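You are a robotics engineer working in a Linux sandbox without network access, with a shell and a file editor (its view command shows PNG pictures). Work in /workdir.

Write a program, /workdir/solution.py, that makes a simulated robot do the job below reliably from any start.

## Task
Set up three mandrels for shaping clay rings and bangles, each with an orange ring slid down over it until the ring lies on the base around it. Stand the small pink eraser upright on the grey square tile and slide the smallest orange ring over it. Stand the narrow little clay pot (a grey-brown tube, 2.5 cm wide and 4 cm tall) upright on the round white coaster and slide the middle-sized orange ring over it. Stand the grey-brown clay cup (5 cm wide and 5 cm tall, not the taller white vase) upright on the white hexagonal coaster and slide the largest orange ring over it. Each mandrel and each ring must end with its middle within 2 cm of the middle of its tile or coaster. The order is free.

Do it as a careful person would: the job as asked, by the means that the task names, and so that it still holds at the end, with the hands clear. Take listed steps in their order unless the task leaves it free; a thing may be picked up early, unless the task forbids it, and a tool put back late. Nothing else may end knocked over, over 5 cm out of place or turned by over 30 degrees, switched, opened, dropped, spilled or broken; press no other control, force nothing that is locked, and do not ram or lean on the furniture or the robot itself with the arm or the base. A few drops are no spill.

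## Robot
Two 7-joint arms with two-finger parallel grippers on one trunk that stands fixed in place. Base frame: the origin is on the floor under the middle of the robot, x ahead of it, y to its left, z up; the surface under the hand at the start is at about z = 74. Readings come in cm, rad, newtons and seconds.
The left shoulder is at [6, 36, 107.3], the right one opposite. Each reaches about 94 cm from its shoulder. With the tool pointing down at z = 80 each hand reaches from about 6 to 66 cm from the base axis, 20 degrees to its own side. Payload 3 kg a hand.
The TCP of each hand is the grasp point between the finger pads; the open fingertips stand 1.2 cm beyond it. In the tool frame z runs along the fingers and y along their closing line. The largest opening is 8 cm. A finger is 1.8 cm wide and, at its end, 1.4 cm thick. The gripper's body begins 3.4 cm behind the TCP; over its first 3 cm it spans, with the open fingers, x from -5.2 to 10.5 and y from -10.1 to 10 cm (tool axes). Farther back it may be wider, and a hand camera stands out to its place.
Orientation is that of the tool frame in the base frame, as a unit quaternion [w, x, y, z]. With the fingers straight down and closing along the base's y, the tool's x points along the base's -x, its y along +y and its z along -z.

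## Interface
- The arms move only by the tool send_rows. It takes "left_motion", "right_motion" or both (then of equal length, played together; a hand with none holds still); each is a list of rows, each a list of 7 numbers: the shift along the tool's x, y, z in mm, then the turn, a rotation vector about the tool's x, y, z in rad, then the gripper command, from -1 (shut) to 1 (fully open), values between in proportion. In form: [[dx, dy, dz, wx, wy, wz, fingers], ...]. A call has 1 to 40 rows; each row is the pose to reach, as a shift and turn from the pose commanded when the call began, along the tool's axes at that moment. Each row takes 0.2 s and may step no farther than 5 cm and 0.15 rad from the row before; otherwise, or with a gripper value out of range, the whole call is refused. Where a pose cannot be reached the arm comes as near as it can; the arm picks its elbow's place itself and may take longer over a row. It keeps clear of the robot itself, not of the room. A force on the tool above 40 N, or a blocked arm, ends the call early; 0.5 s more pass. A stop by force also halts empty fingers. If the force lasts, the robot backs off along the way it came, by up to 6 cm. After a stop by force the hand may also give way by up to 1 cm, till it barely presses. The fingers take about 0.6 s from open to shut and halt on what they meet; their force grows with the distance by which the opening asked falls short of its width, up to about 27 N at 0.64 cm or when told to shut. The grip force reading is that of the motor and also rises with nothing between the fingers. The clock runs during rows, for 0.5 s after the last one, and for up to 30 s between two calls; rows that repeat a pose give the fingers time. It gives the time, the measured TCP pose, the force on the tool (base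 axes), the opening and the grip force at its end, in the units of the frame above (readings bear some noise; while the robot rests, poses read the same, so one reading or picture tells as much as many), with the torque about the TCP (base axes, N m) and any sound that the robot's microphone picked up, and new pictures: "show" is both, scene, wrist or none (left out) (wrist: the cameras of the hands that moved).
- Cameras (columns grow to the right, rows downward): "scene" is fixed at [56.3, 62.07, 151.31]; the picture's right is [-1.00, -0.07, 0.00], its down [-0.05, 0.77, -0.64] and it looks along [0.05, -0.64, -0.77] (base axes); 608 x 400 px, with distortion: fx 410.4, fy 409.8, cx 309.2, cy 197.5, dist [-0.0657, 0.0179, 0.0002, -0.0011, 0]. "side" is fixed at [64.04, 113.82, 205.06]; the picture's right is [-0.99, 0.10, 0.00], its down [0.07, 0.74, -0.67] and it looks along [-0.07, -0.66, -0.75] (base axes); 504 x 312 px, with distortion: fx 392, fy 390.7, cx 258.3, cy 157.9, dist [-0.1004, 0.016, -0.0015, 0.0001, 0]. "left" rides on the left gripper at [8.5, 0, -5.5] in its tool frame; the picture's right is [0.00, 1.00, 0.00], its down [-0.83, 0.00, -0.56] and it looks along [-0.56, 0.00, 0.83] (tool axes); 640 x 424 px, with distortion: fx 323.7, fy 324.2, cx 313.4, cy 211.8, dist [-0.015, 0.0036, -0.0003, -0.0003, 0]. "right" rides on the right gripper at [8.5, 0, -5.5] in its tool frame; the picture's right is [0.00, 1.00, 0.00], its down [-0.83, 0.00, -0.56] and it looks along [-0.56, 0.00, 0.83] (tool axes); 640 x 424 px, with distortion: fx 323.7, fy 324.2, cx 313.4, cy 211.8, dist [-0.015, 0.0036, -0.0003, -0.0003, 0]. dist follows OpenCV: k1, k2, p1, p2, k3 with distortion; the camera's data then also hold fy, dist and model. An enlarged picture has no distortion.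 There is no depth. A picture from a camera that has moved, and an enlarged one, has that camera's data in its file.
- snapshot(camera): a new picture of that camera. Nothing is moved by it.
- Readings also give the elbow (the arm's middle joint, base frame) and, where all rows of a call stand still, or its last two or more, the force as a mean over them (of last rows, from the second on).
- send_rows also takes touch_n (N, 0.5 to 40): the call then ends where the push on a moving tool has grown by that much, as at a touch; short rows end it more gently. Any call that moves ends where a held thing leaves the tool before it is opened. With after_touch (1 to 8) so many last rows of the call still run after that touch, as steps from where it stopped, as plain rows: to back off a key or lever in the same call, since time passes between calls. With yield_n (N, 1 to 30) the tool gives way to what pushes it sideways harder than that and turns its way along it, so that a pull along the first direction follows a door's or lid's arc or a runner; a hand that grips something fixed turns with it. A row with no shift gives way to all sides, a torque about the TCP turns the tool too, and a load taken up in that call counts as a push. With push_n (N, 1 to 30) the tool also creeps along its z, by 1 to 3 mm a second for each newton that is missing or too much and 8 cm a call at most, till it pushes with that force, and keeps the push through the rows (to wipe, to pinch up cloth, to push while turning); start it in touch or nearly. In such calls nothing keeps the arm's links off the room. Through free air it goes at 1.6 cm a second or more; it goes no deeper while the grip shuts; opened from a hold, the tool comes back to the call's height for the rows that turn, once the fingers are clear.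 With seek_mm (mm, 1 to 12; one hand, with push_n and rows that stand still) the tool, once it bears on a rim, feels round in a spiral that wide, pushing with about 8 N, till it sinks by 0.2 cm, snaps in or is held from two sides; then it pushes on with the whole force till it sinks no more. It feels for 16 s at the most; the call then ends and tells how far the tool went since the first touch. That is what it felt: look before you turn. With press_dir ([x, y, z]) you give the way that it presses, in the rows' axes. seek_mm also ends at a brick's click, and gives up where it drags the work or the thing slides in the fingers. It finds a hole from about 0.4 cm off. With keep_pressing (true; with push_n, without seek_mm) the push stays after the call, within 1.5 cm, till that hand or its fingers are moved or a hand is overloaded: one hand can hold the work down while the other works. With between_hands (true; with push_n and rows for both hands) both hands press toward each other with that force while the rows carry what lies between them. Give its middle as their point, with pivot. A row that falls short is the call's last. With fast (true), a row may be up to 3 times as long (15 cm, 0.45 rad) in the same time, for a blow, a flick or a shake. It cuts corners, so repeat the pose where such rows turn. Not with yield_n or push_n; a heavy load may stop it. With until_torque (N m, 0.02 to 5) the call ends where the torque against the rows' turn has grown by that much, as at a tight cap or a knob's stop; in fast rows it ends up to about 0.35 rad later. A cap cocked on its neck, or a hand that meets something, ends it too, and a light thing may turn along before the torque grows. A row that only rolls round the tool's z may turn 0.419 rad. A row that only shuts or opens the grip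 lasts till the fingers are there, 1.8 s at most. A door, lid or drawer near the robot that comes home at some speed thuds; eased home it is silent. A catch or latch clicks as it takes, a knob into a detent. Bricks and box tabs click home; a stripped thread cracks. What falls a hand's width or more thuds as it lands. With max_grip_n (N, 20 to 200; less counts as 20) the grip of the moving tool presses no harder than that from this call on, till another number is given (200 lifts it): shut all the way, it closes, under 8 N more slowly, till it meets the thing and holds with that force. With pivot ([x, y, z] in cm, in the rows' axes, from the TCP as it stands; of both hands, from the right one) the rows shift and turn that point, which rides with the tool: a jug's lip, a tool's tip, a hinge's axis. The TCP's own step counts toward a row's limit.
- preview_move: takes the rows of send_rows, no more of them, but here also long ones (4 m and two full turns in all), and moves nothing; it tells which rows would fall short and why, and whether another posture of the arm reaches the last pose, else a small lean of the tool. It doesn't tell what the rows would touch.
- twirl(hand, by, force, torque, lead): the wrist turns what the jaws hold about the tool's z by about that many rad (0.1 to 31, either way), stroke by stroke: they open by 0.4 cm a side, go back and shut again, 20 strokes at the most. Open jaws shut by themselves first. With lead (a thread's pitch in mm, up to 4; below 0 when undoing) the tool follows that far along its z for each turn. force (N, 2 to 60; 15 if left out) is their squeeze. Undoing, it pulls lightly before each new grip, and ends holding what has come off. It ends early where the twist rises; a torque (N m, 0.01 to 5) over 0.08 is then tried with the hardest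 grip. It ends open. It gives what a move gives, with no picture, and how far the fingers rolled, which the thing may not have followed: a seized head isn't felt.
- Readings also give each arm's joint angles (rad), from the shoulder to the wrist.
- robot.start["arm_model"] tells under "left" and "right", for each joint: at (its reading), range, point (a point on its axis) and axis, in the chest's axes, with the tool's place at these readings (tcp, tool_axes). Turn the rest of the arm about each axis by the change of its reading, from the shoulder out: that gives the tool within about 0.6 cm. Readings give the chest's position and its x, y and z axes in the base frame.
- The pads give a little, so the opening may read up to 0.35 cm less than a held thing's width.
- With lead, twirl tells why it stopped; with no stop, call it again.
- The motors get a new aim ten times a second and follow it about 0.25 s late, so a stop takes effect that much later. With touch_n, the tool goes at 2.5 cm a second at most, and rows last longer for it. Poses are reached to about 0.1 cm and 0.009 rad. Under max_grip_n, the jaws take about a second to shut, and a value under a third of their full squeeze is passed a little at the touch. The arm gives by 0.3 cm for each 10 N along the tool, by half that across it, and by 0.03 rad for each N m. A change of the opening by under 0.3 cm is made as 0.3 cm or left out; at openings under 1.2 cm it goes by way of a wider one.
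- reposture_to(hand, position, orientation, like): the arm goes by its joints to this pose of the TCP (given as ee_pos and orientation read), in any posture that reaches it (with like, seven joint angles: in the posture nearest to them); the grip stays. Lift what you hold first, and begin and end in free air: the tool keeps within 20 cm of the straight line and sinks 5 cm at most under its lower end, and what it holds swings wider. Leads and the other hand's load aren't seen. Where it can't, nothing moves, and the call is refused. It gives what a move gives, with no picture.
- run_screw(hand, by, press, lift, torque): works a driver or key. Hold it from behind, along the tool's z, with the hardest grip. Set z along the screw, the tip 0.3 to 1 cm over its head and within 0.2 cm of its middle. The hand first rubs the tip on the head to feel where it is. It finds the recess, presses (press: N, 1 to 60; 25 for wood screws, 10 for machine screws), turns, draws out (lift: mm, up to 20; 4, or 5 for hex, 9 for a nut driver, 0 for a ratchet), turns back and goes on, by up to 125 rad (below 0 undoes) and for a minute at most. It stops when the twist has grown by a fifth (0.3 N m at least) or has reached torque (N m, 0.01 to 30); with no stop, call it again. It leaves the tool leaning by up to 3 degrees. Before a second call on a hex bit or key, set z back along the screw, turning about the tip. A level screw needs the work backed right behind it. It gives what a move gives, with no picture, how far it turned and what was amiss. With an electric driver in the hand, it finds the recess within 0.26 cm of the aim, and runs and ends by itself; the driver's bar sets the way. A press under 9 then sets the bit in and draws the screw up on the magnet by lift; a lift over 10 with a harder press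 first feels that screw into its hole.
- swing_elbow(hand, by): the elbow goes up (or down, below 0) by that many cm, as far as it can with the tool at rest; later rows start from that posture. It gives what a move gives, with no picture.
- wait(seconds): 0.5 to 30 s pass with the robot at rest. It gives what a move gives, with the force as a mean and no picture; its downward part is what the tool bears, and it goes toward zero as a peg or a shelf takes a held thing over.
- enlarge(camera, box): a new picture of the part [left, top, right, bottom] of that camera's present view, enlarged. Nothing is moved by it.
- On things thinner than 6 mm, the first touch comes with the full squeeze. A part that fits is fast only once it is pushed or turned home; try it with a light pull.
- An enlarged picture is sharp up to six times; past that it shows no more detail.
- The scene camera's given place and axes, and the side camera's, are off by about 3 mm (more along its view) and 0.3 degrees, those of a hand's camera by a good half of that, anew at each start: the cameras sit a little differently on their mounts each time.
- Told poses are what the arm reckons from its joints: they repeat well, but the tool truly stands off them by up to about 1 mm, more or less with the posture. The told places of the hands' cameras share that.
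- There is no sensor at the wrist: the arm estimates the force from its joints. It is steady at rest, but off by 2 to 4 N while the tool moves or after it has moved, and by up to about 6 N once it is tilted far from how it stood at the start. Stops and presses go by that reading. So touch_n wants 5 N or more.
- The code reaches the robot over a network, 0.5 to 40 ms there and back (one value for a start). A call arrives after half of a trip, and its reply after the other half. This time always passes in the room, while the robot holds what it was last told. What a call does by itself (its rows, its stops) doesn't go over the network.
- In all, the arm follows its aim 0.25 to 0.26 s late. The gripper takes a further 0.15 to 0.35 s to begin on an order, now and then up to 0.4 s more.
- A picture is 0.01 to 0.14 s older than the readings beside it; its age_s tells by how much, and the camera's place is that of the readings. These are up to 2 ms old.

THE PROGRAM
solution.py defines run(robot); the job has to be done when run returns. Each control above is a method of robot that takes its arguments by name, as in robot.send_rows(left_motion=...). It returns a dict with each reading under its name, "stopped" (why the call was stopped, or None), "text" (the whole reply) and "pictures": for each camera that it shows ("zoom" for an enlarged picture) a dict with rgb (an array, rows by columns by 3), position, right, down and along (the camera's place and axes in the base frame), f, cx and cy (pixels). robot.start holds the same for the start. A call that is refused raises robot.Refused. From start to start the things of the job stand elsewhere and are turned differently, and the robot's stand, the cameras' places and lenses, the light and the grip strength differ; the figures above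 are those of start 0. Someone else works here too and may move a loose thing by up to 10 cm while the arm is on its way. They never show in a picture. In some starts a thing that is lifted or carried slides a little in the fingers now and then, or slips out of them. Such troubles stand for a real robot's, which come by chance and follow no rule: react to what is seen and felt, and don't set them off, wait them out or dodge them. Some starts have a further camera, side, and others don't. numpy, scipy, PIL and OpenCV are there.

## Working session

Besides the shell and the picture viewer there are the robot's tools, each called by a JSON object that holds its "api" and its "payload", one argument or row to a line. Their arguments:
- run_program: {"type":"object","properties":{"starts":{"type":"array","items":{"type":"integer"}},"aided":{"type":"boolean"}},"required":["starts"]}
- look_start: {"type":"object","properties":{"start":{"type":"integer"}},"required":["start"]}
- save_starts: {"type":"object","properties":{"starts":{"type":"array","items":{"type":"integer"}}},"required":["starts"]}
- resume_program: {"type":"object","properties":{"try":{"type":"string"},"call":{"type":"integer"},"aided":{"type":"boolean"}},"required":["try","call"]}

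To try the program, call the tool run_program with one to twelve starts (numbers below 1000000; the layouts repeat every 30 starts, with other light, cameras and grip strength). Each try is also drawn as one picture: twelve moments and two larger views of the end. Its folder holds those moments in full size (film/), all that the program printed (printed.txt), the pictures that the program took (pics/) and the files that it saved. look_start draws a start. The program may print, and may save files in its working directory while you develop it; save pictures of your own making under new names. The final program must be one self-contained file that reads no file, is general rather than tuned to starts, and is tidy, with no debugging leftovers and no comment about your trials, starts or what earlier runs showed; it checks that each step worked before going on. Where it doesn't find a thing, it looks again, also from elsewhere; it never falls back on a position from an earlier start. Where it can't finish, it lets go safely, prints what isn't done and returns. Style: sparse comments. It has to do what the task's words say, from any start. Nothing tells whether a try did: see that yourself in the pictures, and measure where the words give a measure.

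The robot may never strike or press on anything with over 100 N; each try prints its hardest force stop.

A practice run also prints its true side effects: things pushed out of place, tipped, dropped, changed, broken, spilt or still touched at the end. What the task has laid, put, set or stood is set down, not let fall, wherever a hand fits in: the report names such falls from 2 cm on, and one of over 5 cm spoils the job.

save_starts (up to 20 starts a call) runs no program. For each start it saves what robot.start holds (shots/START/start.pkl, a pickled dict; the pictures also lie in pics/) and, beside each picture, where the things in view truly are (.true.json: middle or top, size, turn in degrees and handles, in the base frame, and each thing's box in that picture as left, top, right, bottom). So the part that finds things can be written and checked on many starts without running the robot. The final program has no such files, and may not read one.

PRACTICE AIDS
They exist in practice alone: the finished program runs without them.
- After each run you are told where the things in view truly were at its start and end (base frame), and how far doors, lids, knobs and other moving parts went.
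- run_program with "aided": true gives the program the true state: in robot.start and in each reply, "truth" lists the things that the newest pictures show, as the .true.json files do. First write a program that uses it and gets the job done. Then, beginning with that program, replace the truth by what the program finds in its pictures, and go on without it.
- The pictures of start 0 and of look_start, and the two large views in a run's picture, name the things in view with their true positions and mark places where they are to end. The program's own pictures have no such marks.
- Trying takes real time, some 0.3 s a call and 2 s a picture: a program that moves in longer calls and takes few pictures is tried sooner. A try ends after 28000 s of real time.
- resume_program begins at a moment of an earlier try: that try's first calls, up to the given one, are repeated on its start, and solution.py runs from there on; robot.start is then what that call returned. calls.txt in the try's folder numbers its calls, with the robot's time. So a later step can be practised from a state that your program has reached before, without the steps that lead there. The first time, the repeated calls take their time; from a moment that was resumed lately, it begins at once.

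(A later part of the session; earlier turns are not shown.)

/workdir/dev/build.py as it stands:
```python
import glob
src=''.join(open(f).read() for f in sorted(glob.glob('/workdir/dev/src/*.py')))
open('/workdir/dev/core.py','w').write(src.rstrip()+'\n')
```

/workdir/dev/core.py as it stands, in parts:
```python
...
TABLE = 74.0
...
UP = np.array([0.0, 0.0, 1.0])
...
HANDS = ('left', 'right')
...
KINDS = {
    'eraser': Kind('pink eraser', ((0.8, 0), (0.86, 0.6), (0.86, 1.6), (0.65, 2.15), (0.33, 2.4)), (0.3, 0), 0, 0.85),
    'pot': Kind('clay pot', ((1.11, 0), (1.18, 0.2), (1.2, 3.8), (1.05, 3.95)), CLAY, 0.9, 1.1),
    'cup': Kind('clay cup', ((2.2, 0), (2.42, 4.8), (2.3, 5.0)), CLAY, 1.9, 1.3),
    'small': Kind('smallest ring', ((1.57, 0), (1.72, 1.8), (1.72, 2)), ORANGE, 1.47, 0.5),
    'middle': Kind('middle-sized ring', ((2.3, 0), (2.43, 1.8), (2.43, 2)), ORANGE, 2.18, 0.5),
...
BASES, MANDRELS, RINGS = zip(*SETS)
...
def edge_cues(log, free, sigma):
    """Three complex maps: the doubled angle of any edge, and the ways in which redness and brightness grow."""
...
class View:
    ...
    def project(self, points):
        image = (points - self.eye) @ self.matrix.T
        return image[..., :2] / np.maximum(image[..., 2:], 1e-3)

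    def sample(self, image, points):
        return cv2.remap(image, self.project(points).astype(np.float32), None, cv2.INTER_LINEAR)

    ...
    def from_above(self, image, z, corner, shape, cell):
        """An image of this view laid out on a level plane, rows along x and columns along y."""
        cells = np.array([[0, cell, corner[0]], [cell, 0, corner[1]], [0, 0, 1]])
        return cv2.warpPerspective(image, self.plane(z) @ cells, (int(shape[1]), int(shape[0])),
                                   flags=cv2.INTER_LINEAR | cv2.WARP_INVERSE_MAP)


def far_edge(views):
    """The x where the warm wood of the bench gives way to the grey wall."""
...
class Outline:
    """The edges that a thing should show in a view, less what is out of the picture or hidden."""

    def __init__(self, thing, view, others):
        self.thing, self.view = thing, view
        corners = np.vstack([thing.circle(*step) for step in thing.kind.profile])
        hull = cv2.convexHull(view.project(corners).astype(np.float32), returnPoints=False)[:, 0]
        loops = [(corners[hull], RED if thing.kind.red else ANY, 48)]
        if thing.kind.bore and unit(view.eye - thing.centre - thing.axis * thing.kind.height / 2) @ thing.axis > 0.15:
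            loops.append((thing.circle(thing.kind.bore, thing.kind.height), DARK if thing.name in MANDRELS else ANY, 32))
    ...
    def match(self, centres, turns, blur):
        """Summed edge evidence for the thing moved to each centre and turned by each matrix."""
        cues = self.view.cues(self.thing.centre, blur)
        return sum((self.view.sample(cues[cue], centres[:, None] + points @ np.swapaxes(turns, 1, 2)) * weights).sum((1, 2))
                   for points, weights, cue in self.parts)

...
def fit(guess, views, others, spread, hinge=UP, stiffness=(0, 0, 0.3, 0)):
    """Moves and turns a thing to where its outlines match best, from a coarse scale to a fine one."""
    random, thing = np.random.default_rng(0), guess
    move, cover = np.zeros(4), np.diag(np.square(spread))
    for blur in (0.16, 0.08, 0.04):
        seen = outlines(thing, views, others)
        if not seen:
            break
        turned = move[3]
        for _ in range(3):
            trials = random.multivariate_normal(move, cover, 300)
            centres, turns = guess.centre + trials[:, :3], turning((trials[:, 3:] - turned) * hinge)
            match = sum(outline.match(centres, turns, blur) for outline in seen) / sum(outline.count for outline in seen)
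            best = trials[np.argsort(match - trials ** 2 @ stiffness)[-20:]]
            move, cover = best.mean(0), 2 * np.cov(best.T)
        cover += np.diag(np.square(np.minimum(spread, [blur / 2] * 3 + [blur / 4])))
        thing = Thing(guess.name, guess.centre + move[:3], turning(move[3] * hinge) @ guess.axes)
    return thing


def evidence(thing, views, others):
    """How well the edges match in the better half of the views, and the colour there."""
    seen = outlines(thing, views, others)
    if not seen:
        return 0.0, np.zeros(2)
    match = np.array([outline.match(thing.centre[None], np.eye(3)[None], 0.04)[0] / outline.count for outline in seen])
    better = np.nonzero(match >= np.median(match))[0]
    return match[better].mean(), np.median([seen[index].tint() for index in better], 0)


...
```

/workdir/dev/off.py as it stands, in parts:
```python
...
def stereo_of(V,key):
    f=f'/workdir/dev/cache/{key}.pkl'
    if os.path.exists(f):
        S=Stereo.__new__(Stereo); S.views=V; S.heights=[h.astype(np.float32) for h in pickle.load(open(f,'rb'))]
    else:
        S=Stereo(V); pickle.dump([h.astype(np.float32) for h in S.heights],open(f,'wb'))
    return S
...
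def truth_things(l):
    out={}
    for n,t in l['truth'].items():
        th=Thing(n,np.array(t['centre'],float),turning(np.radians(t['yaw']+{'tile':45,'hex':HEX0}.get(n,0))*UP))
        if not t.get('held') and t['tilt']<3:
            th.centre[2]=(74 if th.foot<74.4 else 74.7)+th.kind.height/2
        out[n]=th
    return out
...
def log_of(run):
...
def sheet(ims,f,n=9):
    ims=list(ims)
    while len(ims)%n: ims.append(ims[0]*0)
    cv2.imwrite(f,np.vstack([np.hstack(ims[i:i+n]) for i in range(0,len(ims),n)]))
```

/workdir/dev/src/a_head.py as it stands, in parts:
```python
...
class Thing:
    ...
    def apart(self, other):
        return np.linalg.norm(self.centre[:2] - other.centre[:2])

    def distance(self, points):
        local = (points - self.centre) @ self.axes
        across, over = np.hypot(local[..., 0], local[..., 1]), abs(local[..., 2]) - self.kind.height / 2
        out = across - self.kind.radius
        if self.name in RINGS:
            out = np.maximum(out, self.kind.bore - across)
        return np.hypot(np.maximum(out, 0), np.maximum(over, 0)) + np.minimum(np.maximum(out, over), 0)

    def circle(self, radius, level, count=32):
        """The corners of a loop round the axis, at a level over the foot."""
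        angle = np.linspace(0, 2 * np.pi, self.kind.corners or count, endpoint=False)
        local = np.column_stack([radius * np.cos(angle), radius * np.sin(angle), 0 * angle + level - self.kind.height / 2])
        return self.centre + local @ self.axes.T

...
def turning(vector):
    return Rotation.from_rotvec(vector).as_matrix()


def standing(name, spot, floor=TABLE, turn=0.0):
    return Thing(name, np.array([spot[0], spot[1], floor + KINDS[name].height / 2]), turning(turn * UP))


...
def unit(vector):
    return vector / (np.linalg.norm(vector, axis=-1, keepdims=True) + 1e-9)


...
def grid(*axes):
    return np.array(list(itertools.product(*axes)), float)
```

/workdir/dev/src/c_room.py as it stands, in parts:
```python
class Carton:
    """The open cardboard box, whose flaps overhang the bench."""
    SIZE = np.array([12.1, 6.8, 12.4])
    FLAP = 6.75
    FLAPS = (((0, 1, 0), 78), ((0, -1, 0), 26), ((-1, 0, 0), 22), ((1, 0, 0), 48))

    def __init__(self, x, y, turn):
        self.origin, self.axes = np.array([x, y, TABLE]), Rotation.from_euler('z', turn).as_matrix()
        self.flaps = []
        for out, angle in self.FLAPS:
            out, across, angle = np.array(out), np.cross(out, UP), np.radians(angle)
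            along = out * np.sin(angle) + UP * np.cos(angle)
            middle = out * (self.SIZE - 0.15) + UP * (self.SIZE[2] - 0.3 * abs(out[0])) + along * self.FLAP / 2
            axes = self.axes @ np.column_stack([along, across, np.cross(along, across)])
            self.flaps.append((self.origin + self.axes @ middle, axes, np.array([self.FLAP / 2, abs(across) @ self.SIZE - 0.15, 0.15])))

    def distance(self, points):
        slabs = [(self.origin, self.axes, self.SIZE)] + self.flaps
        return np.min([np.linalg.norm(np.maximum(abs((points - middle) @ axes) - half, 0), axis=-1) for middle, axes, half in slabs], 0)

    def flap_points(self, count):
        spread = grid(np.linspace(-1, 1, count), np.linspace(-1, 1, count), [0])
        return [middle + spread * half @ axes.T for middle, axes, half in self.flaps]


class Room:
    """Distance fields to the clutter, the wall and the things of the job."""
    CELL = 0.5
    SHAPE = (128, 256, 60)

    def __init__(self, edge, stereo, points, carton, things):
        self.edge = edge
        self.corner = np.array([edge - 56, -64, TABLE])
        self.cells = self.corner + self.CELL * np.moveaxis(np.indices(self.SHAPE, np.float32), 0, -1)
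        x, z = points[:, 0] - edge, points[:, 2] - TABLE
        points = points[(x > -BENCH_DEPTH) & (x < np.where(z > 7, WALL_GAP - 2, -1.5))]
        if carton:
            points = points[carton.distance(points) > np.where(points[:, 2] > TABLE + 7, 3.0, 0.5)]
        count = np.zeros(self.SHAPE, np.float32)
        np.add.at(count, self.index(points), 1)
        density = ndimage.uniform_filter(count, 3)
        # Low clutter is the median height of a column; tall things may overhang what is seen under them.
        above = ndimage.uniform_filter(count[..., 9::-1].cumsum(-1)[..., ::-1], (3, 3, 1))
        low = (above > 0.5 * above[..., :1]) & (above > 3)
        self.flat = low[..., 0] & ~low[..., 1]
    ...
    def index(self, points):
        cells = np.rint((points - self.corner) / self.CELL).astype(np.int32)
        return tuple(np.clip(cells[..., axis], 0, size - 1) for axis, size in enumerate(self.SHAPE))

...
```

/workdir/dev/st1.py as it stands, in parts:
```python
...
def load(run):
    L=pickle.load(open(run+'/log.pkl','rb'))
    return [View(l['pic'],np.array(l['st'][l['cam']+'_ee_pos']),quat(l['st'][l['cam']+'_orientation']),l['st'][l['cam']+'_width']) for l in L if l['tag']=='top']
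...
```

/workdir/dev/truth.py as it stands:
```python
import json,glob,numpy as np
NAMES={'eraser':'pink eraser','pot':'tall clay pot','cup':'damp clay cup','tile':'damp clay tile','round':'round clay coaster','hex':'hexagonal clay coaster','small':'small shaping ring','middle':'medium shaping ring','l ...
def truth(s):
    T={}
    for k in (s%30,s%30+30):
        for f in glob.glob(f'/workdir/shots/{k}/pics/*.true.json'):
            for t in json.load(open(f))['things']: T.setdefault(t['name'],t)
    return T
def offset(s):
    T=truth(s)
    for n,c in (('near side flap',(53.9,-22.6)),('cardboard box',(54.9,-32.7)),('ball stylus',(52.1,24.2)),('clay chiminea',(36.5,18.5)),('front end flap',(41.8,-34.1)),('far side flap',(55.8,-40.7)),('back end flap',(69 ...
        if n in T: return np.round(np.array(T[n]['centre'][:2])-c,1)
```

```bash
cd /workdir && cat > dev/src/bb_find.py <<'E'
ANY, RED, DARK = range(3)
BLURS = (0.16, 0.08, 0.04)


def climb(worth, start, cover, floor):
    """The cross-entropy method: moves a cloud of trials uphill, and keeps it at least so wide."""
    random = np.random.default_rng(0)
    for _ in range(3):
        trials = random.multivariate_normal(start, cover, 300)
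        best = trials[np.argsort(worth(trials))[-20:]]
        start, cover = best.mean(0), 2 * np.cov(best.T)
    return start, cover + np.diag(np.square(floor))


def edge_points(corners, project, cue, count):
    """Evenly spread points on the outline of some corners, and the weights that match a cue which holds inside it."""
    hull = cv2.convexHull(project(corners).astype(np.float32), returnPoints=False)[:, 0]
    loop = corners[np.append(hull, hull[0])]
    steps = np.diff(project(loop) @ [1, 1j])
    along = np.append(0, abs(steps).cumsum())
    marks = (np.arange(count) + 0.5) * along[-1] / count
    outward = -1j * np.exp(1j * np.angle(steps[np.searchsorted(along, marks) - 1]))
    weights = (outward ** 2, -outward, outward)[cue]
    points = np.column_stack([np.interp(marks, along, values) for values in loop.T])
    return points, np.column_stack([weights.real, weights.imag]), cue


def edges(thing, eye, project):
    kind = thing.kind
    yield edge_points(np.vstack([thing.circle(*step) for step in kind.profile]), project, RED if kind.red else ANY, 48)
    if kind.bore and unit(eye - thing.centre - thing.axis * kind.height / 2) @ thing.axis > 0.15:
        yield edge_points(thing.circle(kind.bore, kind.height), project, DARK if thing.name in MANDRELS else ANY, 32)


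class Outline:
    """The edges that a thing should show in a view, less what is out of the picture or hidden."""

    def __init__(self, thing, view, others):
        self.thing, self.view = thing, view
        self.parts, self.count, whole = [], 0, 0
        for points, weights, cue in edges(thing, view.eye, view.project):
            shown = view.sample(view.free, points[None])[0] > 0
            rays = points[:, None] + unit(view.eye - points)[:, None] * np.geomspace(0.3, 16, 70)[:, None]
            for other in others:
                shown &= other.distance(rays).min(1) > 0.1
            if shown.any():
                self.parts.append((points[shown] - thing.centre, weights[shown], cue))
            self.count, whole = self.count + shown.sum(), whole + len(points)
        self.share = self.count / whole

    def match(self, centres, turns, blur):
        """Summed edge evidence for the thing moved to each centre and turned by each matrix."""
        cues = self.view.cues(self.thing.centre, blur)
        return sum((self.view.sample(cues[cue], centres[:, None] + points @ np.swapaxes(turns, 1, 2)) * weights).sum((1, 2))
                   for points, weights, cue in self.parts)

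    def tint(self):
        points, kind = self.parts[0][0], self.thing.kind
        inward = 1 - 0.15 / kind.radius if self.thing.name in RINGS else 0.8
        log = self.view.sample(self.view.log, self.thing.centre + inward * points[None])[0]
        return np.median(log[:, ::2] - log[:, 1:2], 0) - self.view.wood


def outlines(thing, views, others):
    ahead = [view for view in views if unit(thing.centre - view.eye) @ view.matrix[2] > 0.6]
    near = [other for other in others if other.distance(thing.centre) < 16]
    return [outline for outline in (Outline(thing, view, near) for view in ahead) if outline.share > 0.25]


def fit(guess, views, others, spread, hinge=UP, stiffness=(0, 0, 0.3, 0)):
    """Moves and turns a thing to where its outlines match best, from a coarse scale to a fine one."""
    thing, move, cover = guess, np.zeros(4), np.diag(np.square(spread))

    def worth(trials):
        centres, turns = guess.centre + trials[:, :3], turning((trials[:, 3:] - move[3]) * hinge)
        match = sum(outline.match(centres, turns, blur) for outline in seen)
        return match / sum(outline.count for outline in seen) - trials ** 2 @ stiffness

    for blur in BLURS:
        seen = outlines(thing, views, others)
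        if seen:
            move, cover = climb(worth, move, cover, np.minimum(spread, [blur / 2] * 3 + [blur / 4]))
            thing = Thing(guess.name, guess.centre + move[:3], turning(move[3] * hinge) @ guess.axes)
    return thing


def evidence(thing, views, others):
    """How well the edges match in the better half of the views, and the colour there."""
    seen = outlines(thing, views, others)
    if not seen:
        return 0.0, np.zeros(2)
    match = np.array([outline.match(thing.centre[None], np.eye(3)[None], 0.04)[0] / outline.count for outline in seen])
    better = np.nonzero(match >= np.median(match))[0]
    return match[better].mean(), np.median([seen[index].tint() for index in better], 0)


class Chart:
    """Edge cues of several views laid over each other on level planes, to propose where things are."""
    CELL = 0.15

    def __init__(self, views, low, high):
        self.views, self.corner, self.shape = views, np.array(low), np.subtract(high, low) // self.CELL
        self.planes = {}

    def plane(self, z):
        if z not in self.planes:
            cues, seen = 0.0, np.float32(0.5)
            for view in self.views:
                log, free = (view.from_above(image, z, self.corner, self.shape, self.CELL) for image in (view.log, view.free))
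                free = cv2.erode(free, np.ones((5, 5)))
                cues, seen = cues + edge_cues(log, free, 1.0), seen + free
            self.planes[z] = cues / seen[..., None]
        return self.planes[z]

    def match(self, thing):
        cues = self.plane(round(thing.centre[2] + thing.upright * (thing.kind.height / 2 - 0.5 * (thing.name == 'eraser')), 1))
        total, count = 0.0, 0
        for points, weights, cue in edges(thing, 300 * UP, lambda points: points[:, 1::-1]):
            kernels = np.zeros((81, 81, 2), np.float32)
            np.add.at(kernels, tuple(np.rint(points[:, :2] / self.CELL + 40).astype(int).T), weights)
            total = total + sum(cv2.filter2D(cues[cue][..., part], -1, kernels[..., part], borderType=cv2.BORDER_CONSTANT) for part in (0, 1))
            count += len(points)
        return total / count

    def proposals(self, shapes, count):
        """The best places for any of these things, which are given at the origin."""
        matches = np.array([self.match(thing) for thing in shapes])
        best = matches.max(0)
        peaks = np.argwhere((best == ndimage.maximum_filter(best, 11)) & (best > 0.03))
        for peak in sorted(peaks, key=lambda peak: -best[tuple(peak)])[:count]:
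            thing = shapes[matches[:, peak[0], peak[1]].argmax()]
            yield replace(thing, centre=thing.centre + np.append(self.corner + peak * self.CELL, 0)), best[tuple(peak)]


def uprights(name, floor=TABLE):
    corners = KINDS[name].corners
    return [standing(name, (0, 0), floor, turn) for turn in (np.arange(0, 2 * np.pi / corners, 0.13) if corners else [0])]


def pad_shift(view, origin, axes, width):
    """How far a hand camera sits from its told place, by the dark finger pads in its view."""
    pads = [origin + grid((-0.95, 0.82), side * (width / 2 + np.array([0, 0.92])), (-0.42, 1.08)) @ axes.T for side in (-1, 1)]
    parts = [edge_points(corners, view.project, DARK, 60) for corners in pads]
    shift, cover = np.zeros(3), 0.04 * np.eye(3)
    for blur in BLURS:
        cue = view.cues(origin, blur)[DARK]
        shift, cover = climb(lambda trials: sum((view.sample(cue, points - trials[:, None]) * weights).sum((1, 2))
                                                for points, weights, _ in parts), shift, cover, [blur / 2] * 3)
    return shift
E
cat >> dev/off.py <<'E'
import copy
def calibrate(L):
    for h in HANDS:
        S=[l for l in L[2:20] if l['cam']==h]; l=S[-1]
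        m=copy.copy(l['view']); m.log=np.mean([k['view'].log for k in S],0); m.free=np.ones_like(m.free); m.cue_maps={}
        d=pad_shift(m,*l['tool'],np.mean([k['st'][h+'_width'] for k in S]))@l['tool'][1]
        wood=np.median([np.median((v.log[...,::2]-v.log[...,1:2])[v.free>0],0) for v in (k['view'] for k in S)],0)
        for k in L:
            if k['cam']==h: k['view'].eye=k['view'].eye+k['tool'][1]@d; k['view'].wood=wood; k['d']=d
    return L
RUNS=sorted(glob.glob('/workdir/runs/009_start*')+glob.glob('/workdir/runs/010_start*'))
seed_of=lambda run:int(run.split('start')[-1])
E
cat > dev/t_find.py <<'E'
from off import *
D=pickle.load(open('dev/cache/cams.pkl','rb'))
for run in sys.argv[1:]:
    L=calibrate(log_of(run)[:20]); V=[l['view'] for l in L[2:20]]; T=truth_things(L[19])
    edge=far_edge([l['view'] for l in L[:2]])
    print(run,'edge',edge,[ (l['d']-D.get((run,l['cam']),0),l['view'].wood) for l in L[:2]])
    t0=time.time(); C=Chart(V,(edge-44,-60),(edge+1,60))
    for n in KINDS:
        out=[]
        for g,s in C.proposals(uprights(n),4):
            f=fit(g,V,[],[.15,.15,.1,.05*(g.kind.corners>0)]); e,t=evidence(f,V,[])
            who=[k for k in T if T[k].apart(f)<1]
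            out.append(f"{'*' if n in who else ''}{who[0] if who else np.round(f.centre[:2]-offset(seed_of(run)))} {s:.2f}/{e:.2f} {t}"+(f' d{f.centre-T[n].centre}' if n in who else ''))
        print(' ',n,' | '.join(out))
    print('  time',time.time()-t0)
E
python3 dev/t_find.py runs/009_start1 runs/010_start67 runs/009_start4
```

```text
runs/009_start1 edge 70.1 [(array([ 0.01,  0.01, -0.04]), array([ 0.14, -0.16], dtype=float32)), (array([0.01, 0.09, 0.  ]), array([ 0.15, -0.16], dtype=float32))]
  eraser *eraser 0.42/0.64 [ 0.27 -0.06] d[ 0.01  0.1  -0.02] | [67. 10.] 0.36/0.32 [ 0.26 -0.15] | [32. 36.] 0.35/0.36 [0.31 0.07] | [49. 40.] 0.35/0.31 [0.21 0.06]
  pot *pot 0.63/0.73 [0.   0.03] d[ 0.06  0.12 -0.07] | [ 30. -11.] 0.39/0.34 [ 0.02 -0.01] | [36. 53.] 0.23/0.13 [ 0.03 -0.06] | [41. 45.] 0.22/0.23 [-0.49 -0.24]
  cup *cup 0.56/0.58 [-0.    0.01] d[-0.   -0.   -0.12] | [ 38. -22.] 0.27/0.40 [ 0.05 -1.26] | large 0.20/0.31 [ 0.26 -0.17] | [ 62. -33.] 0.19/0.22 [ 0.09 -0.09]
  small *small 0.62/0.73 [ 0.28 -0.19] d[ 0.01  0.06 -0.07] | [31. 32.] 0.27/0.19 [0.  0.1] | [32. 12.] 0.26/0.24 [-0.05  0.11] | [36.  5.] 0.24/0.36 [-0.02  0.06]
  middle *middle 0.53/0.71 [ 0.28 -0.2 ] d[ 0.05  0.01 -0.03] | small 0.35/0.40 [ 0.04 -0.04] | [32. 11.] 0.27/0.32 [-0.05  0.09] | [64. 28.] 0.22/0.25 [ 0.15 -0.12]
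  large *large 0.49/0.69 [ 0.29 -0.22] d[ 0.08 -0.03  0.  ] | middle 0.36/0.34 [ 0.07 -0.04] | [ 33. -19.] 0.22/0.26 [ 0.07 -0.47] | [32. 10.] 0.22/0.21 [-0.06  0.11]
  tile [58. 54.] 0.46/0.55 [-0.21  0.55] | *tile 0.34/0.41 [-0.01  0.02] d[ 0.04  0.16 -0.03] | [33. -3.] 0.32/0.34 [-0.08  0.13] | [30. 27.] 0.32/0.43 [-0.43  0.25]
  round large 0.52/0.55 [ 0.33 -0.25] | *round 0.48/0.52 [-0.08  0.13] d[ 0.01  0.12 -0.07] | [ 39. -22.] 0.42/0.52 [ 0.05 -1.12] | hex 0.41/0.44 [-0.09  0.14]
  hex *hex 0.46/0.52 [-0.08  0.13] d[ 0.03  0.14 -0.02] | large 0.43/0.50 [ 0.32 -0.24] | [ 38. -22.] 0.38/0.47 [ 0.06 -1.24] | middle 0.31/0.31 [ 0.11 -0.08]
  time 7.594080448150635
runs/010_start67 edge 85.30000000000001 [(array([-0.01, -0.07,  0.12]), array([ 0.1 , -0.18], dtype=float32)), (array([0.  , 0.05, 0.02]), array([ 0.12, -0.14], dtype=float32))]
  eraser [69. 12.] 0.37/0.34 [ 0.25 -0.15] | [43. 40.] 0.36/0.25 [ 0.09 -0.08] | [ 68. -13.] 0.35/0.34 [ 0.3  -0.19] | [49. 40.] 0.35/0.28 [ 0.12 -0.07]
  pot *pot 0.71/0.79 [0.   0.06] d[-0.04 -0.07 -0.16] | cup 0.36/0.33 [-0.03  0.04] | [36. 53.] 0.24/0.10 [ 0.05 -0.1 ] | [41. 45.] 0.23/0.24 [-0.5  -0.25]
  cup *cup 0.33/0.63 [-0.02  0.02] d[-0.12 -0.07 -0.17] | [ 39. -22.] 0.24/0.36 [ 0.05 -1.12] | [ 29. -15.] 0.19/0.22 [ 0.03 -0.06] | [32. 10.] 0.19/0.28 [-0.07  0.13]
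  small *small 0.58/0.74 [ 0.27 -0.15] d[-0.01 -0.08 -0.09] | [32. 12.] 0.27/0.25 [-0.05  0.1 ] | middle 0.27/0.26 [ 0.26 -0.19] | [31. 32.] 0.26/0.22 [0.02 0.1 ]
  middle *middle 0.57/0.74 [ 0.29 -0.2 ] d[ 0.03 -0.18 -0.09] | small 0.32/0.28 [0.03 0.01] | [32. 11.] 0.29/0.34 [-0.06  0.13] | [67. 26.] 0.24/0.27 [ 0.24 -0.16]
  large *large 0.50/0.70 [ 0.33 -0.25] d[ 0.09 -0.14 -0.12] | middle 0.37/0.35 [ 0.06 -0.06] | [32. 10.] 0.22/0.20 [-0.05  0.09] | [ 33. -19.] 0.21/0.23 [ 0.06 -0.41]
  tile [34. -3.] 0.34/0.33 [-0.1   0.16] | [58. 54.] 0.32/0.53 [-0.19  0.51] | [30. 27.] 0.32/0.44 [-0.37  0.21] | large 0.31/0.35 [ 0.32 -0.25]
  round large 0.52/0.57 [ 0.39 -0.32] | *round 0.46/0.53 [-0.09  0.13] d[-0.02 -0.01 -0.16] | [ 32. -20.] 0.43/0.43 [ 0.07 -0.46] | hex 0.41/0.46 [-0.09  0.16]
  hex *hex 0.47/0.55 [-0.09  0.14] d[ 0.03 -0.02 -0.07] | large 0.46/0.53 [ 0.33 -0.26] | [ 39. -22.] 0.37/0.47 [ 0.04 -1.05] | middle 0.33/0.34 [ 0.11 -0.1 ]
  time 7.618347883224487
runs/009_start4 edge 79.9 [(array([0.09, 0.07, 0.03]), array([ 0.2 , -0.22], dtype=float32)), (array([0.05, 0.01, 0.04]), array([ 0.14, -0.19], dtype=float32))]
  eraser *eraser 0.51/0.67 [ 0.29 -0.08] d[-0.04  0.11  0.01] | [69. 12.] 0.40/0.34 [ 0.31 -0.1 ] | [43. 40.] 0.35/0.28 [0.11 0.01] | [49. 40.] 0.35/0.28 [ 0.09 -0.02]
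  pot *pot 0.70/0.78 [-0.    0.05] d[-0.05  0.   -0.02] | cup 0.36/0.26 [-0.02  0.03] | cup 0.35/0.24 [-0.    0.03] | [35. 53.] 0.27/0.11 [ 0.01 -0.06]
  cup *cup 0.58/0.64 [ 0.   -0.01] d[-0.01  0.01 -0.07] | [ 39. -22.] 0.25/0.39 [ 0.05 -0.94] | [ 32. -15.] 0.20/0.17 [ 0.05 -0.15] | [63. 27.] 0.20/0.32 [ 0.27 -0.18]
  small *small 0.62/0.74 [ 0.28 -0.19] d[ 0.04 -0.01 -0.12] | [36.  5.] 0.28/0.42 [-0.02  0.05] | [31. 32.] 0.27/0.20 [0.01 0.08] | pot 0.26/0.28 [-0.05  0.08]
  middle *middle 0.51/0.73 [ 0.3  -0.22] d[ 0.02 -0.03 -0.1 ] | small 0.39/0.35 [ 0.04 -0.03] | [32. 11.] 0.28/0.30 [-0.07  0.1 ] | [63. 28.] 0.23/0.35 [ 0.26 -0.16]
  large *large 0.52/0.72 [ 0.3  -0.19] d[-0.04 -0.   -0.03] | middle 0.37/0.37 [ 0.07 -0.05] | [ 33. -19.] 0.23/0.22 [ 0.07 -0.46] | [32. 10.] 0.21/0.21 [-0.06  0.09]
  tile [34. -2.] 0.34/0.33 [-0.08  0.13] | [58. 54.] 0.33/0.53 [-0.21  0.55] | large 0.32/0.36 [ 0.31 -0.22] | [30. 27.] 0.31/0.43 [-0.36  0.18]
  round large 0.54/0.56 [ 0.38 -0.29] | *round 0.48/0.56 [-0.07  0.1 ] d[-0.03  0.08 -0.12] | hex 0.42/0.46 [-0.09  0.14] | [ 38. -22.] 0.41/0.50 [ 0.05 -1.17]
  hex *hex 0.47/0.56 [-0.07  0.11] d[ 0.02  0.09 -0.07] | large 0.45/0.51 [ 0.32 -0.25] | [ 38. -22.] 0.38/0.48 [ 0.05 -1.1 ] | [32. 11.] 0.32/0.34 [-0.05  0.09]
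  time 7.536602258682251
```

```bash
cd /workdir && cat > dev/t_ch.py <<'E'
from off import *
ims=[]
for run in sys.argv[1:]:
    L=calibrate(log_of(run)[:20]); V=[l['view'] for l in L[2:20]]; T=truth_things(L[19])
    edge=far_edge([l['view'] for l in L[:2]])
    C=Chart(V,(edge-44,-60),(edge+1,60))
    a=b=0
    for v in V:
        f=v.from_above(v.free,74.7,C.corner,C.shape,C.CELL)[...,None].astype(np.float32)
        a=a+v.from_above(v.log,74.7,C.corner,C.shape,C.CELL)*f; b=b+f
    im=np.exp(a/(b+1e-3))-10; im=np.clip(im*120/im.mean(),0,255).astype(np.uint8)[...,::-1]
    cu=np.linalg.norm(C.plane(74.7)[0],axis=-1); cu=cv2.cvtColor(np.clip(cu*400,0,255).astype(np.uint8),cv2.COLOR_GRAY2BGR)
    ims+=[im,cu]
sheet(ims,'dev/m1.png',2)
E
python3 dev/t_ch.py runs/009_start1 runs/010_start67 runs/009_start4
```

```text
(no output)
```

View /workdir/dev/m1.png

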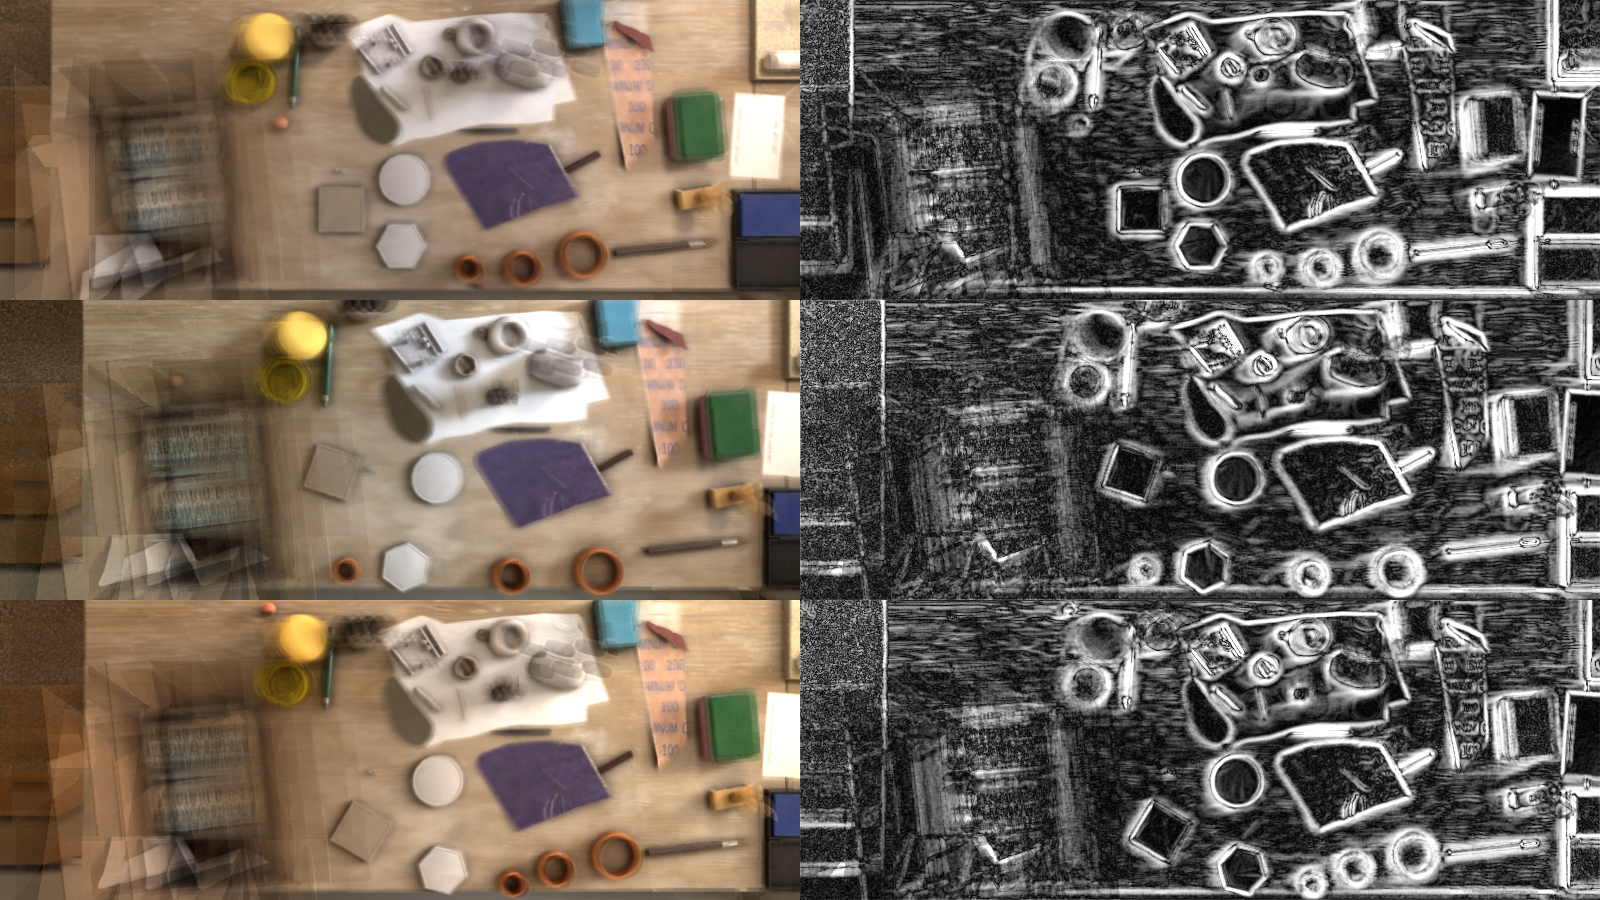

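```bash
cd /workdir && cat >> dev/src/c_room.py <<'E'
E
python3 - <<'E'
s=open('/workdir/dev/src/c_room.py').read()
a=s.index("    def flap_points"); b=s.index("class Room:")
s=s[:a]+'''    def flap_points(self, count):
        spread = grid(np.linspace(-1, 1, count), np.linspace(-1, 1, count), [0])
        return [middle + spread * half @ axes.T for middle, axes, half in self.flaps]


def find_carton(views, points):
    """Matches the flaps to the high stereo points, then to the edges in the pictures."""
    corner, cell, shape = np.array([20, -70, TABLE + 8]), 0.5, (160, 280, 28)
    cells = np.rint((points - corner) / cell).astype(int)
    solid = np.zeros(shape, bool)
    solid[tuple(cells[((cells >= 0) & (cells < shape)).all(1)].T)] = True
    near = np.exp(-(ndimage.distance_transform_edt(~solid) * cell / 0.8) ** 2).astype(np.float32)
    best = 0.0, None
    for turn in np.radians(range(0, 360, 4)):
        match = np.zeros(shape[:2], np.float32)
        offsets = np.rint((np.vstack(Carton(0, 0, turn).flap_points(6)) - corner * UP) / cell).astype(int)
        for x, y, z in offsets:
            match += np.roll(near[..., z], (-x, -y), (0, 1)) / len(offsets)
        if match.max() > best[0]:
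            best = match.max(), np.append(corner[:2] + cell * np.array(np.unravel_index(match.argmax(), match.shape)), turn)
    return best


'''+s[b:]
open('/workdir/dev/src/c_room.py','w').write(s)
E
cat > dev/t_cart.py <<'E'
from off import *
for run in RUNS:
    L=calibrate(log_of(run)[:20]); V=[l['view'] for l in L[2:20]]
    edge=far_edge([l['view'] for l in L[:2]])
    S=stereo_of(V,'c'+run.split('/')[-1]); P=S.points(edge-44); t0=time.time()
    s,p=find_carton(V,P); print(run[-12:],round(s,2),p[:2]-offset(seed_of(run))-[54.9,-32.7],np.degrees(p[2]),round(time.time()-t0,1),flush=True)
E
python3 dev/t_cart.py
```

```text
s/009_start1 0.71 [0.1 0.2] 8.0 1.2
/009_start12 0.7 [0.1 0.2] 8.0 1.2
/009_start29 0.71 [0.1 0.2] 8.0 1.2
s/009_start4 0.84 [0.1 0.2] 8.0 1.2
010_start102 0.69 [0.1 0.2] 8.0 1.2
010_start112 0.73 [0.1 0.2] 8.0 1.2
010_start133 0.74 [0.1 0.2] 8.0 1.2
/010_start67 0.74 [0.1 0.2] 8.0 1.1
/010_start68 0.83 [0.1 0.2] 8.0 1.1
/010_start71 0.7 [0.1 0.2] 8.0 1.2
/010_start77 0.68 [0.1 0.2] 8.0 1.2
/010_start85 0.88 [0.1 0.2] 8.0 1.2
```

```bash
cd /workdir && python3 - <<'E'
s=open('/workdir/dev/src/c_room.py').read()
a=s.index("class Carton:"); b=s.index("class Room:")
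s='''class Carton:
    """The open cardboard box. Its flaps overhang the bench, and are given a wide berth on their outer sides."""
    SIZE = np.array([12.1, 6.8, 12.4])
    FLAP = 6.75
    FLAPS = (((0, 1, 0), 78), ((0, -1, 0), 26), ((-1, 0, 0), 22), ((1, 0, 0), 48))

    def __init__(self, x, y, turn):
        origin, turned = np.array([x, y, TABLE]), turning(turn * UP)
        self.slabs, self.points = [(origin, turned, self.SIZE)], []
        for out, angle in self.FLAPS:
            out, across, angle = np.array(out), np.cross(out, UP), np.radians(angle)
            along = out * np.sin(angle) + UP * np.cos(angle)
            middle = origin + turned @ (out * (self.SIZE - 0.15) + UP * (self.SIZE[2] - 0.3 * abs(out[0])) + along * self.FLAP / 2)
            axes = turned @ np.column_stack([along, across, np.cross(along, across)])
            half = np.array([self.FLAP / 2, abs(across) @ self.SIZE - 0.15, 1.1])
            self.slabs.append((middle + 0.7 * axes[:, 2], axes, half))
            self.points.extend(middle + grid(np.linspace(-0.9, 0.9, 4), np.linspace(-0.95, 0.95, 8), [0]) * half @ axes.T)

    def distance(self, points):
        return np.min([np.linalg.norm(np.maximum(abs((points - middle) @ axes) - half, 0), axis=-1)
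                       for middle, axes, half in self.slabs], 0)


def find_carton(points):
    """Matches the flaps to the high stereo points."""
    corner, cell, shape = np.array([20, -70, TABLE + 8]), 0.5, (160, 280, 28)
    cells = np.rint((points - corner) / cell).astype(int)
    solid = np.zeros(shape, bool)
    solid[tuple(cells[((cells >= 0) & (cells < shape)).all(1)].T)] = True
    near = np.exp(-(ndimage.distance_transform_edt(~solid) * cell / 0.8) ** 2).astype(np.float32)
    model, best, place = np.array(Carton(0, 0, 0).points), 0.0, None
    for turn in np.radians(range(0, 360, 4)):
        offsets = np.rint((model @ turning(-turn * UP) - corner * UP) / cell).astype(int)
        match = sum(np.roll(near[..., z], (-x, -y), (0, 1)) for x, y, z in offsets) / len(offsets)
        if match.max() > best:
            best, place = match.max(), np.append(corner[:2] + cell * np.argwhere(match == match.max())[0], turn)

    def worth(trials):
        flaps = model @ turning(-trials[:, 2:] * UP) + (trials * [1, 1, 0])[:, None]
        return ndimage.map_coordinates(near, ((flaps - corner) / cell).T, order=1).sum(0)

    return Carton(*climb(worth, place, np.diag([0.1, 0.1, 0.001]), [0] * 3)[0]) if best > 0.4 else None


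'''+s[b:]
open('/workdir/dev/src/c_room.py','w').write(s)
E
cat > dev/t_cand.py <<'E'
from off import *
out={}
for run in RUNS[int(sys.argv[1])::2]:
    L=calibrate(log_of(run)[:20]); V=[l['view'] for l in L[2:20]]; T=truth_things(L[19])
    edge=far_edge([l['view'] for l in L[:2]])
    S=stereo_of(V,'c'+run.split('/')[-1]); P=S.points(edge-44); c=find_carton(P)
    print(run[-12:],c.slabs[0][0][:2]-offset(seed_of(run))-[54.9,-32.7],np.degrees(np.arctan2(c.slabs[0][1][1,0],c.slabs[0][1][0,0])),flush=True)
    C=Chart(V,(edge-47,-60),(edge+1,60))
    for n in KINDS:
        R=[]
        for i,(g,s) in enumerate(C.proposals(uprights(n),25)):
            e0,t0=evidence(g,V,[c]); who=[k for k in T if T[k].apart(g)<1]
            f=fit(g,V,[c],[.15,.15,.1,.05*(g.kind.corners>0)]) if i<12 or n in who else g
            e,t=evidence(f,V,[c]); R.append(dict(i=i,s=s,e0=e0,t0=t0,e=e,t=t,f=f,who=who,true=n in who,xy=f.centre[:2]-offset(seed_of(run))))
        out[run,n]=R
pickle.dump(out,open(f'dev/cache/cand{sys.argv[1]}.pkl','wb'))
E
(python3 dev/t_cand.py 0 & python3 dev/t_cand.py 1; wait)
cat > dev/t_cand2.py <<'E'
from off import *
D={**pickle.load(open('dev/cache/cand0.pkl','rb')),**pickle.load(open('dev/cache/cand1.pkl','rb'))}
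for n in KINDS:
    tr=[([r for r in R if r['true']] or [None])[0] for (run,k),R in sorted(D.items()) if k==n]
    t=np.array([r['t'] for r in tr if r]); print(n,'rank',[r and r['i'] for r in tr],'e0',np.array([r['e0'] for r in tr if r]).min().round(2),'e',np.array([r['e'] for r in tr if r]),'tint',t.mean(0),t.std(0))
    m=t.mean(0); sc=lambda r:r['e']-2*max(np.linalg.norm(r['t']-m)-.05,0)
    print('    false',[f"{sc(r):.2f}{r['who'] or r['xy'].round()}" for r in sorted([r for (run,k),R in D.items() if k==n for r in R if not r['true']],key=lambda r:-sc(r))[:6]],'margin',min(max([sc(r) for r in R if r['true']] or [-1])-max(sc(r) for r in R if not r['true']) for (run,k),R in D.items() if k==n).round(2))
E
python3 dev/t_cand2.py
```

```text
/009_start12 [0.18 0.25] 7.473281313843602
s/009_start1 [0.05 0.39] 6.2116237078536845
s/009_start4 [-0.05  0.05] 6.902548522380247
/009_start29 [0.12 0.23] 7.616287740326518
010_start112 [0.16 0.22] 7.682956827564349
010_start102 [-0.06  0.13] 5.2735572870834595
/010_start67 [-0.12 -0.02] 6.535602671042533
010_start133 [0.13 0.27] 7.498328789459247
/010_start71 [-0.03  0.3 ] 4.372643069772352
/010_start68 [0.07 0.06] 6.163850882889888
/010_start85 [0.09 0.19] 6.507721658464955
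/010_start77 [0.1  0.22] 5.8271120946498245
eraser rank [0, 0, 1, 0, 0, 0, 0, 15, 20, 9, 1, 11] e0 0.44 e [0.64 0.65 0.66 0.67 0.67 0.65 0.66 0.64 0.64 0.66 0.63 0.61] tint [ 0.28 -0.06] [0.02 0.03]
    false ['0.36[ 68. -13.]', '0.33[69. 12.]', '0.27[63. 20.]', '0.25[ 65. -10.]', '0.25[69. 12.]', '0.24[64. 10.]'] margin 0.28
pot rank [0, 0, 0, 0, 0, 0, 0, 0, 0, 0, 0, 0] e0 0.64 e [0.73 0.75 0.71 0.78 0.75 0.71 0.72 0.79 0.79 0.76 0.71 0.8 ] tint [0.   0.04] [0.01 0.01]
    false ["0.39['cup']", "0.36['cup']", '0.35[ 29. -30.]', "0.34['cup']", "0.33['cup']", "0.30['cup']"] margin 0.32
cup rank [0, 0, 0, 0, 0, 0, 0, 0, 0, 0, 0, 0] e0 0.52 e [0.58 0.58 0.62 0.64 0.6  0.55 0.59 0.63 0.61 0.58 0.63 0.59] tint [-0.    0.01] [0.01 0.02]
    false ['0.28[28. 60.]', '0.26[33. 11.]', '0.25[32. 11.]', '0.23[28. 60.]', '0.22[32. 11.]', '0.21[33. 10.]'] margin 0.34
small rank [0, 0, 0, 0, 0, 0, 0, 0, 0, 0, 0, 0] e0 0.71 e [0.73 0.74 0.74 0.74 0.75 0.71 0.74 0.74 0.74 0.73 0.73 0.73] tint [ 0.28 -0.19] [0.02 0.02]
    false ["0.37['middle']", "0.27['middle']", "0.26['middle']", "0.25['middle']", "0.24['middle']", "0.24['middle']"] margin 0.36
middle rank [0, 0, 0, 0, 0, 0, 0, 0, 0, 0, 0, 0] e0 0.68 e [0.71 0.7  0.73 0.73 0.73 0.68 0.72 0.74 0.71 0.7  0.69 0.72] tint [ 0.29 -0.21] [0.02 0.01]
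    false ["0.38['large']", '0.33[63. 28.]', '0.29[65. 26.]', "0.27['large']", "0.24['large']", "0.21['large']"] margin 0.33
large rank [0, 0, 0, 0, 0, 0, 0, 0, 0, 0, 0, 0] e0 0.66 e [0.69 0.71 0.72 0.72 0.73 0.69 0.7  0.7  0.7  0.7  0.71 0.72] tint [ 0.3  -0.22] [0.02 0.02]
    false ['0.13[ 63. -59.]', '0.12[ 63. -61.]', '0.09[ 63. -58.]', '0.08[ 55. -60.]', '0.08[ 63. -58.]', '0.07[ 63. -62.]'] margin 0.59
tile rank [1, 24, None, 4, None, None, None, 21, 14, 9, None, None] e0 0.35 e [0.41 0.44 0.44 0.42 0.38 0.44] tint [-0.02  0.03] [0.01 0.02]
    false ['0.53[66. 53.]', '0.53[66. 53.]', '0.51[65. 53.]', '0.49[66. 53.]', '0.49[66. 53.]', '0.48[66. 53.]'] margin -1.53
round rank [1, 1, 1, 1, 1, 1, 1, 1, 1, 1, 1, 1] e0 0.5 e [0.52 0.57 0.56 0.56 0.56 0.51 0.53 0.53 0.54 0.53 0.53 0.54] tint [-0.08  0.12] [0.01 0.01]
    false ["0.48['hex']", "0.47['hex']", "0.46['hex']", "0.46['hex']", "0.46['hex']", "0.46['hex']"] margin 0.04
hex rank [0, 1, 0, 0, 1, 0, 0, 0, 0, 0, 0, 0] e0 0.51 e [0.52 0.56 0.53 0.56 0.58 0.54 0.57 0.55 0.54 0.55 0.53 0.53] tint [-0.08  0.12] [0.01 0.01]
    false ['0.36[32. 11.]', '0.36[32. 11.]', '0.35[32. 11.]', '0.35[32. 11.]', '0.34[32. 11.]', '0.34[32. 11.]'] margin 0.18
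```

```bash
cd /workdir && cat > dev/t_ch2.py <<'E'
from off import *
import core
for run in RUNS[int(sys.argv[1])::2]:
    L=calibrate(log_of(run)[:20]); V=[l['view'] for l in L[2:20]]; T=truth_things(L[19])
    edge=far_edge([l['view'] for l in L[:2]])
    C=Chart(V,(edge-47,-60),(edge+1,60))
    for n in('eraser','tile'): list(C.proposals(uprights(n)[:1],1))
    raw=dict(C.planes); line=run[-9:]
    for k in(None,.25,.1):
        if k: C.planes={z:p/(np.linalg.norm(p,axis=-1,keepdims=True)+np.float32(k)) for z,p in raw.items()}
        for n in('eraser','tile'):
            R=list(C.proposals(uprights(n),60)); i=[i for i,(g,s) in enumerate(R) if g.apart(T[n])<1]
            b=max(s for g,s in R if g.apart(T[n])>1)
            line+=f" | {n[0]} {i[:1]} {R[i[0]][1] if i else 0:.2f}/{b:.2f}"
    t=T['tile']; P=t.circle(3.5,.7); print(line,'bright',np.round(np.median([np.median(v.sample(v.log[...,1],P[None]))-np.median(v.log[...,1]) for v in V if v.sample(v.free,P[None]).all()]),2),flush=True)
E
(python3 dev/t_ch2.py 0 & python3 dev/t_ch2.py 1; wait)
```

```text
9_start12 | e [0] 0.39/0.36 | t [24] 0.25/0.46 | e [0] 0.58/0.52 | t [2] 0.44/0.50 | e [0] 0.75/0.71 | t [0] 0.61/0.60 bright -0.08
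09_start1 | e [0] 0.42/0.36 | t [1] 0.34/0.46 | e [0] 0.62/0.53 | t [0] 0.53/0.50 | e [0] 0.80/0.72 | t [0] 0.72/0.60 bright 0.02
9_start29 | e [1] 0.38/0.41 | t [36] 0.22/0.44 | e [0] 0.58/0.55 | t [5] 0.42/0.49 | e [0] 0.77/0.73 | t [2] 0.59/0.60 bright -0.0
09_start4 | e [0] 0.51/0.40 | t [4] 0.30/0.34 | e [0] 0.66/0.54 | t [0] 0.48/0.45 | e [0] 0.83/0.72 | t [0] 0.66/0.59 bright -0.02
_start102 | e [0] 0.41/0.37 | t [27] 0.25/0.43 | e [0] 0.59/0.51 | t [3] 0.43/0.48 | e [0] 0.77/0.69 | t [0] 0.60/0.58 bright -0.08
_start112 | e [0] 0.49/0.37 | t [45] 0.20/0.46 | e [0] 0.65/0.53 | t [7] 0.39/0.51 | e [0] 0.82/0.72 | t [3] 0.56/0.61 bright -0.06
_start133 | e [0] 0.38/0.36 | t [26] 0.24/0.45 | e [0] 0.57/0.51 | t [4] 0.43/0.49 | e [0] 0.75/0.70 | t [0] 0.61/0.60 bright -0.09
0_start67 | e [15] 0.26/0.37 | t [21] 0.25/0.34 | e [2] 0.49/0.55 | t [2] 0.42/0.46 | e [1] 0.69/0.73 | t [1] 0.58/0.59 bright 0.02
0_start68 | e [20] 0.25/0.38 | t [14] 0.26/0.34 | e [4] 0.49/0.54 | t [2] 0.43/0.45 | e [1] 0.69/0.72 | t [0] 0.60/0.58 bright -0.02
0_start71 | e [9] 0.30/0.35 | t [9] 0.28/0.47 | e [0] 0.53/0.52 | t [1] 0.46/0.50 | e [0] 0.73/0.71 | t [0] 0.62/0.60 bright 0.01
0_start77 | e [1] 0.34/0.34 | t [40] 0.21/0.45 | e [0] 0.56/0.52 | t [7] 0.39/0.49 | e [0] 0.75/0.72 | t [3] 0.56/0.60 bright -0.11
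0_start85 | e [11] 0.30/0.37 | t [58] 0.18/0.34 | e [4] 0.47/0.56 | t [14] 0.35/0.45 | e [4] 0.62/0.75 | t [3] 0.52/0.58 bright -0.14
```

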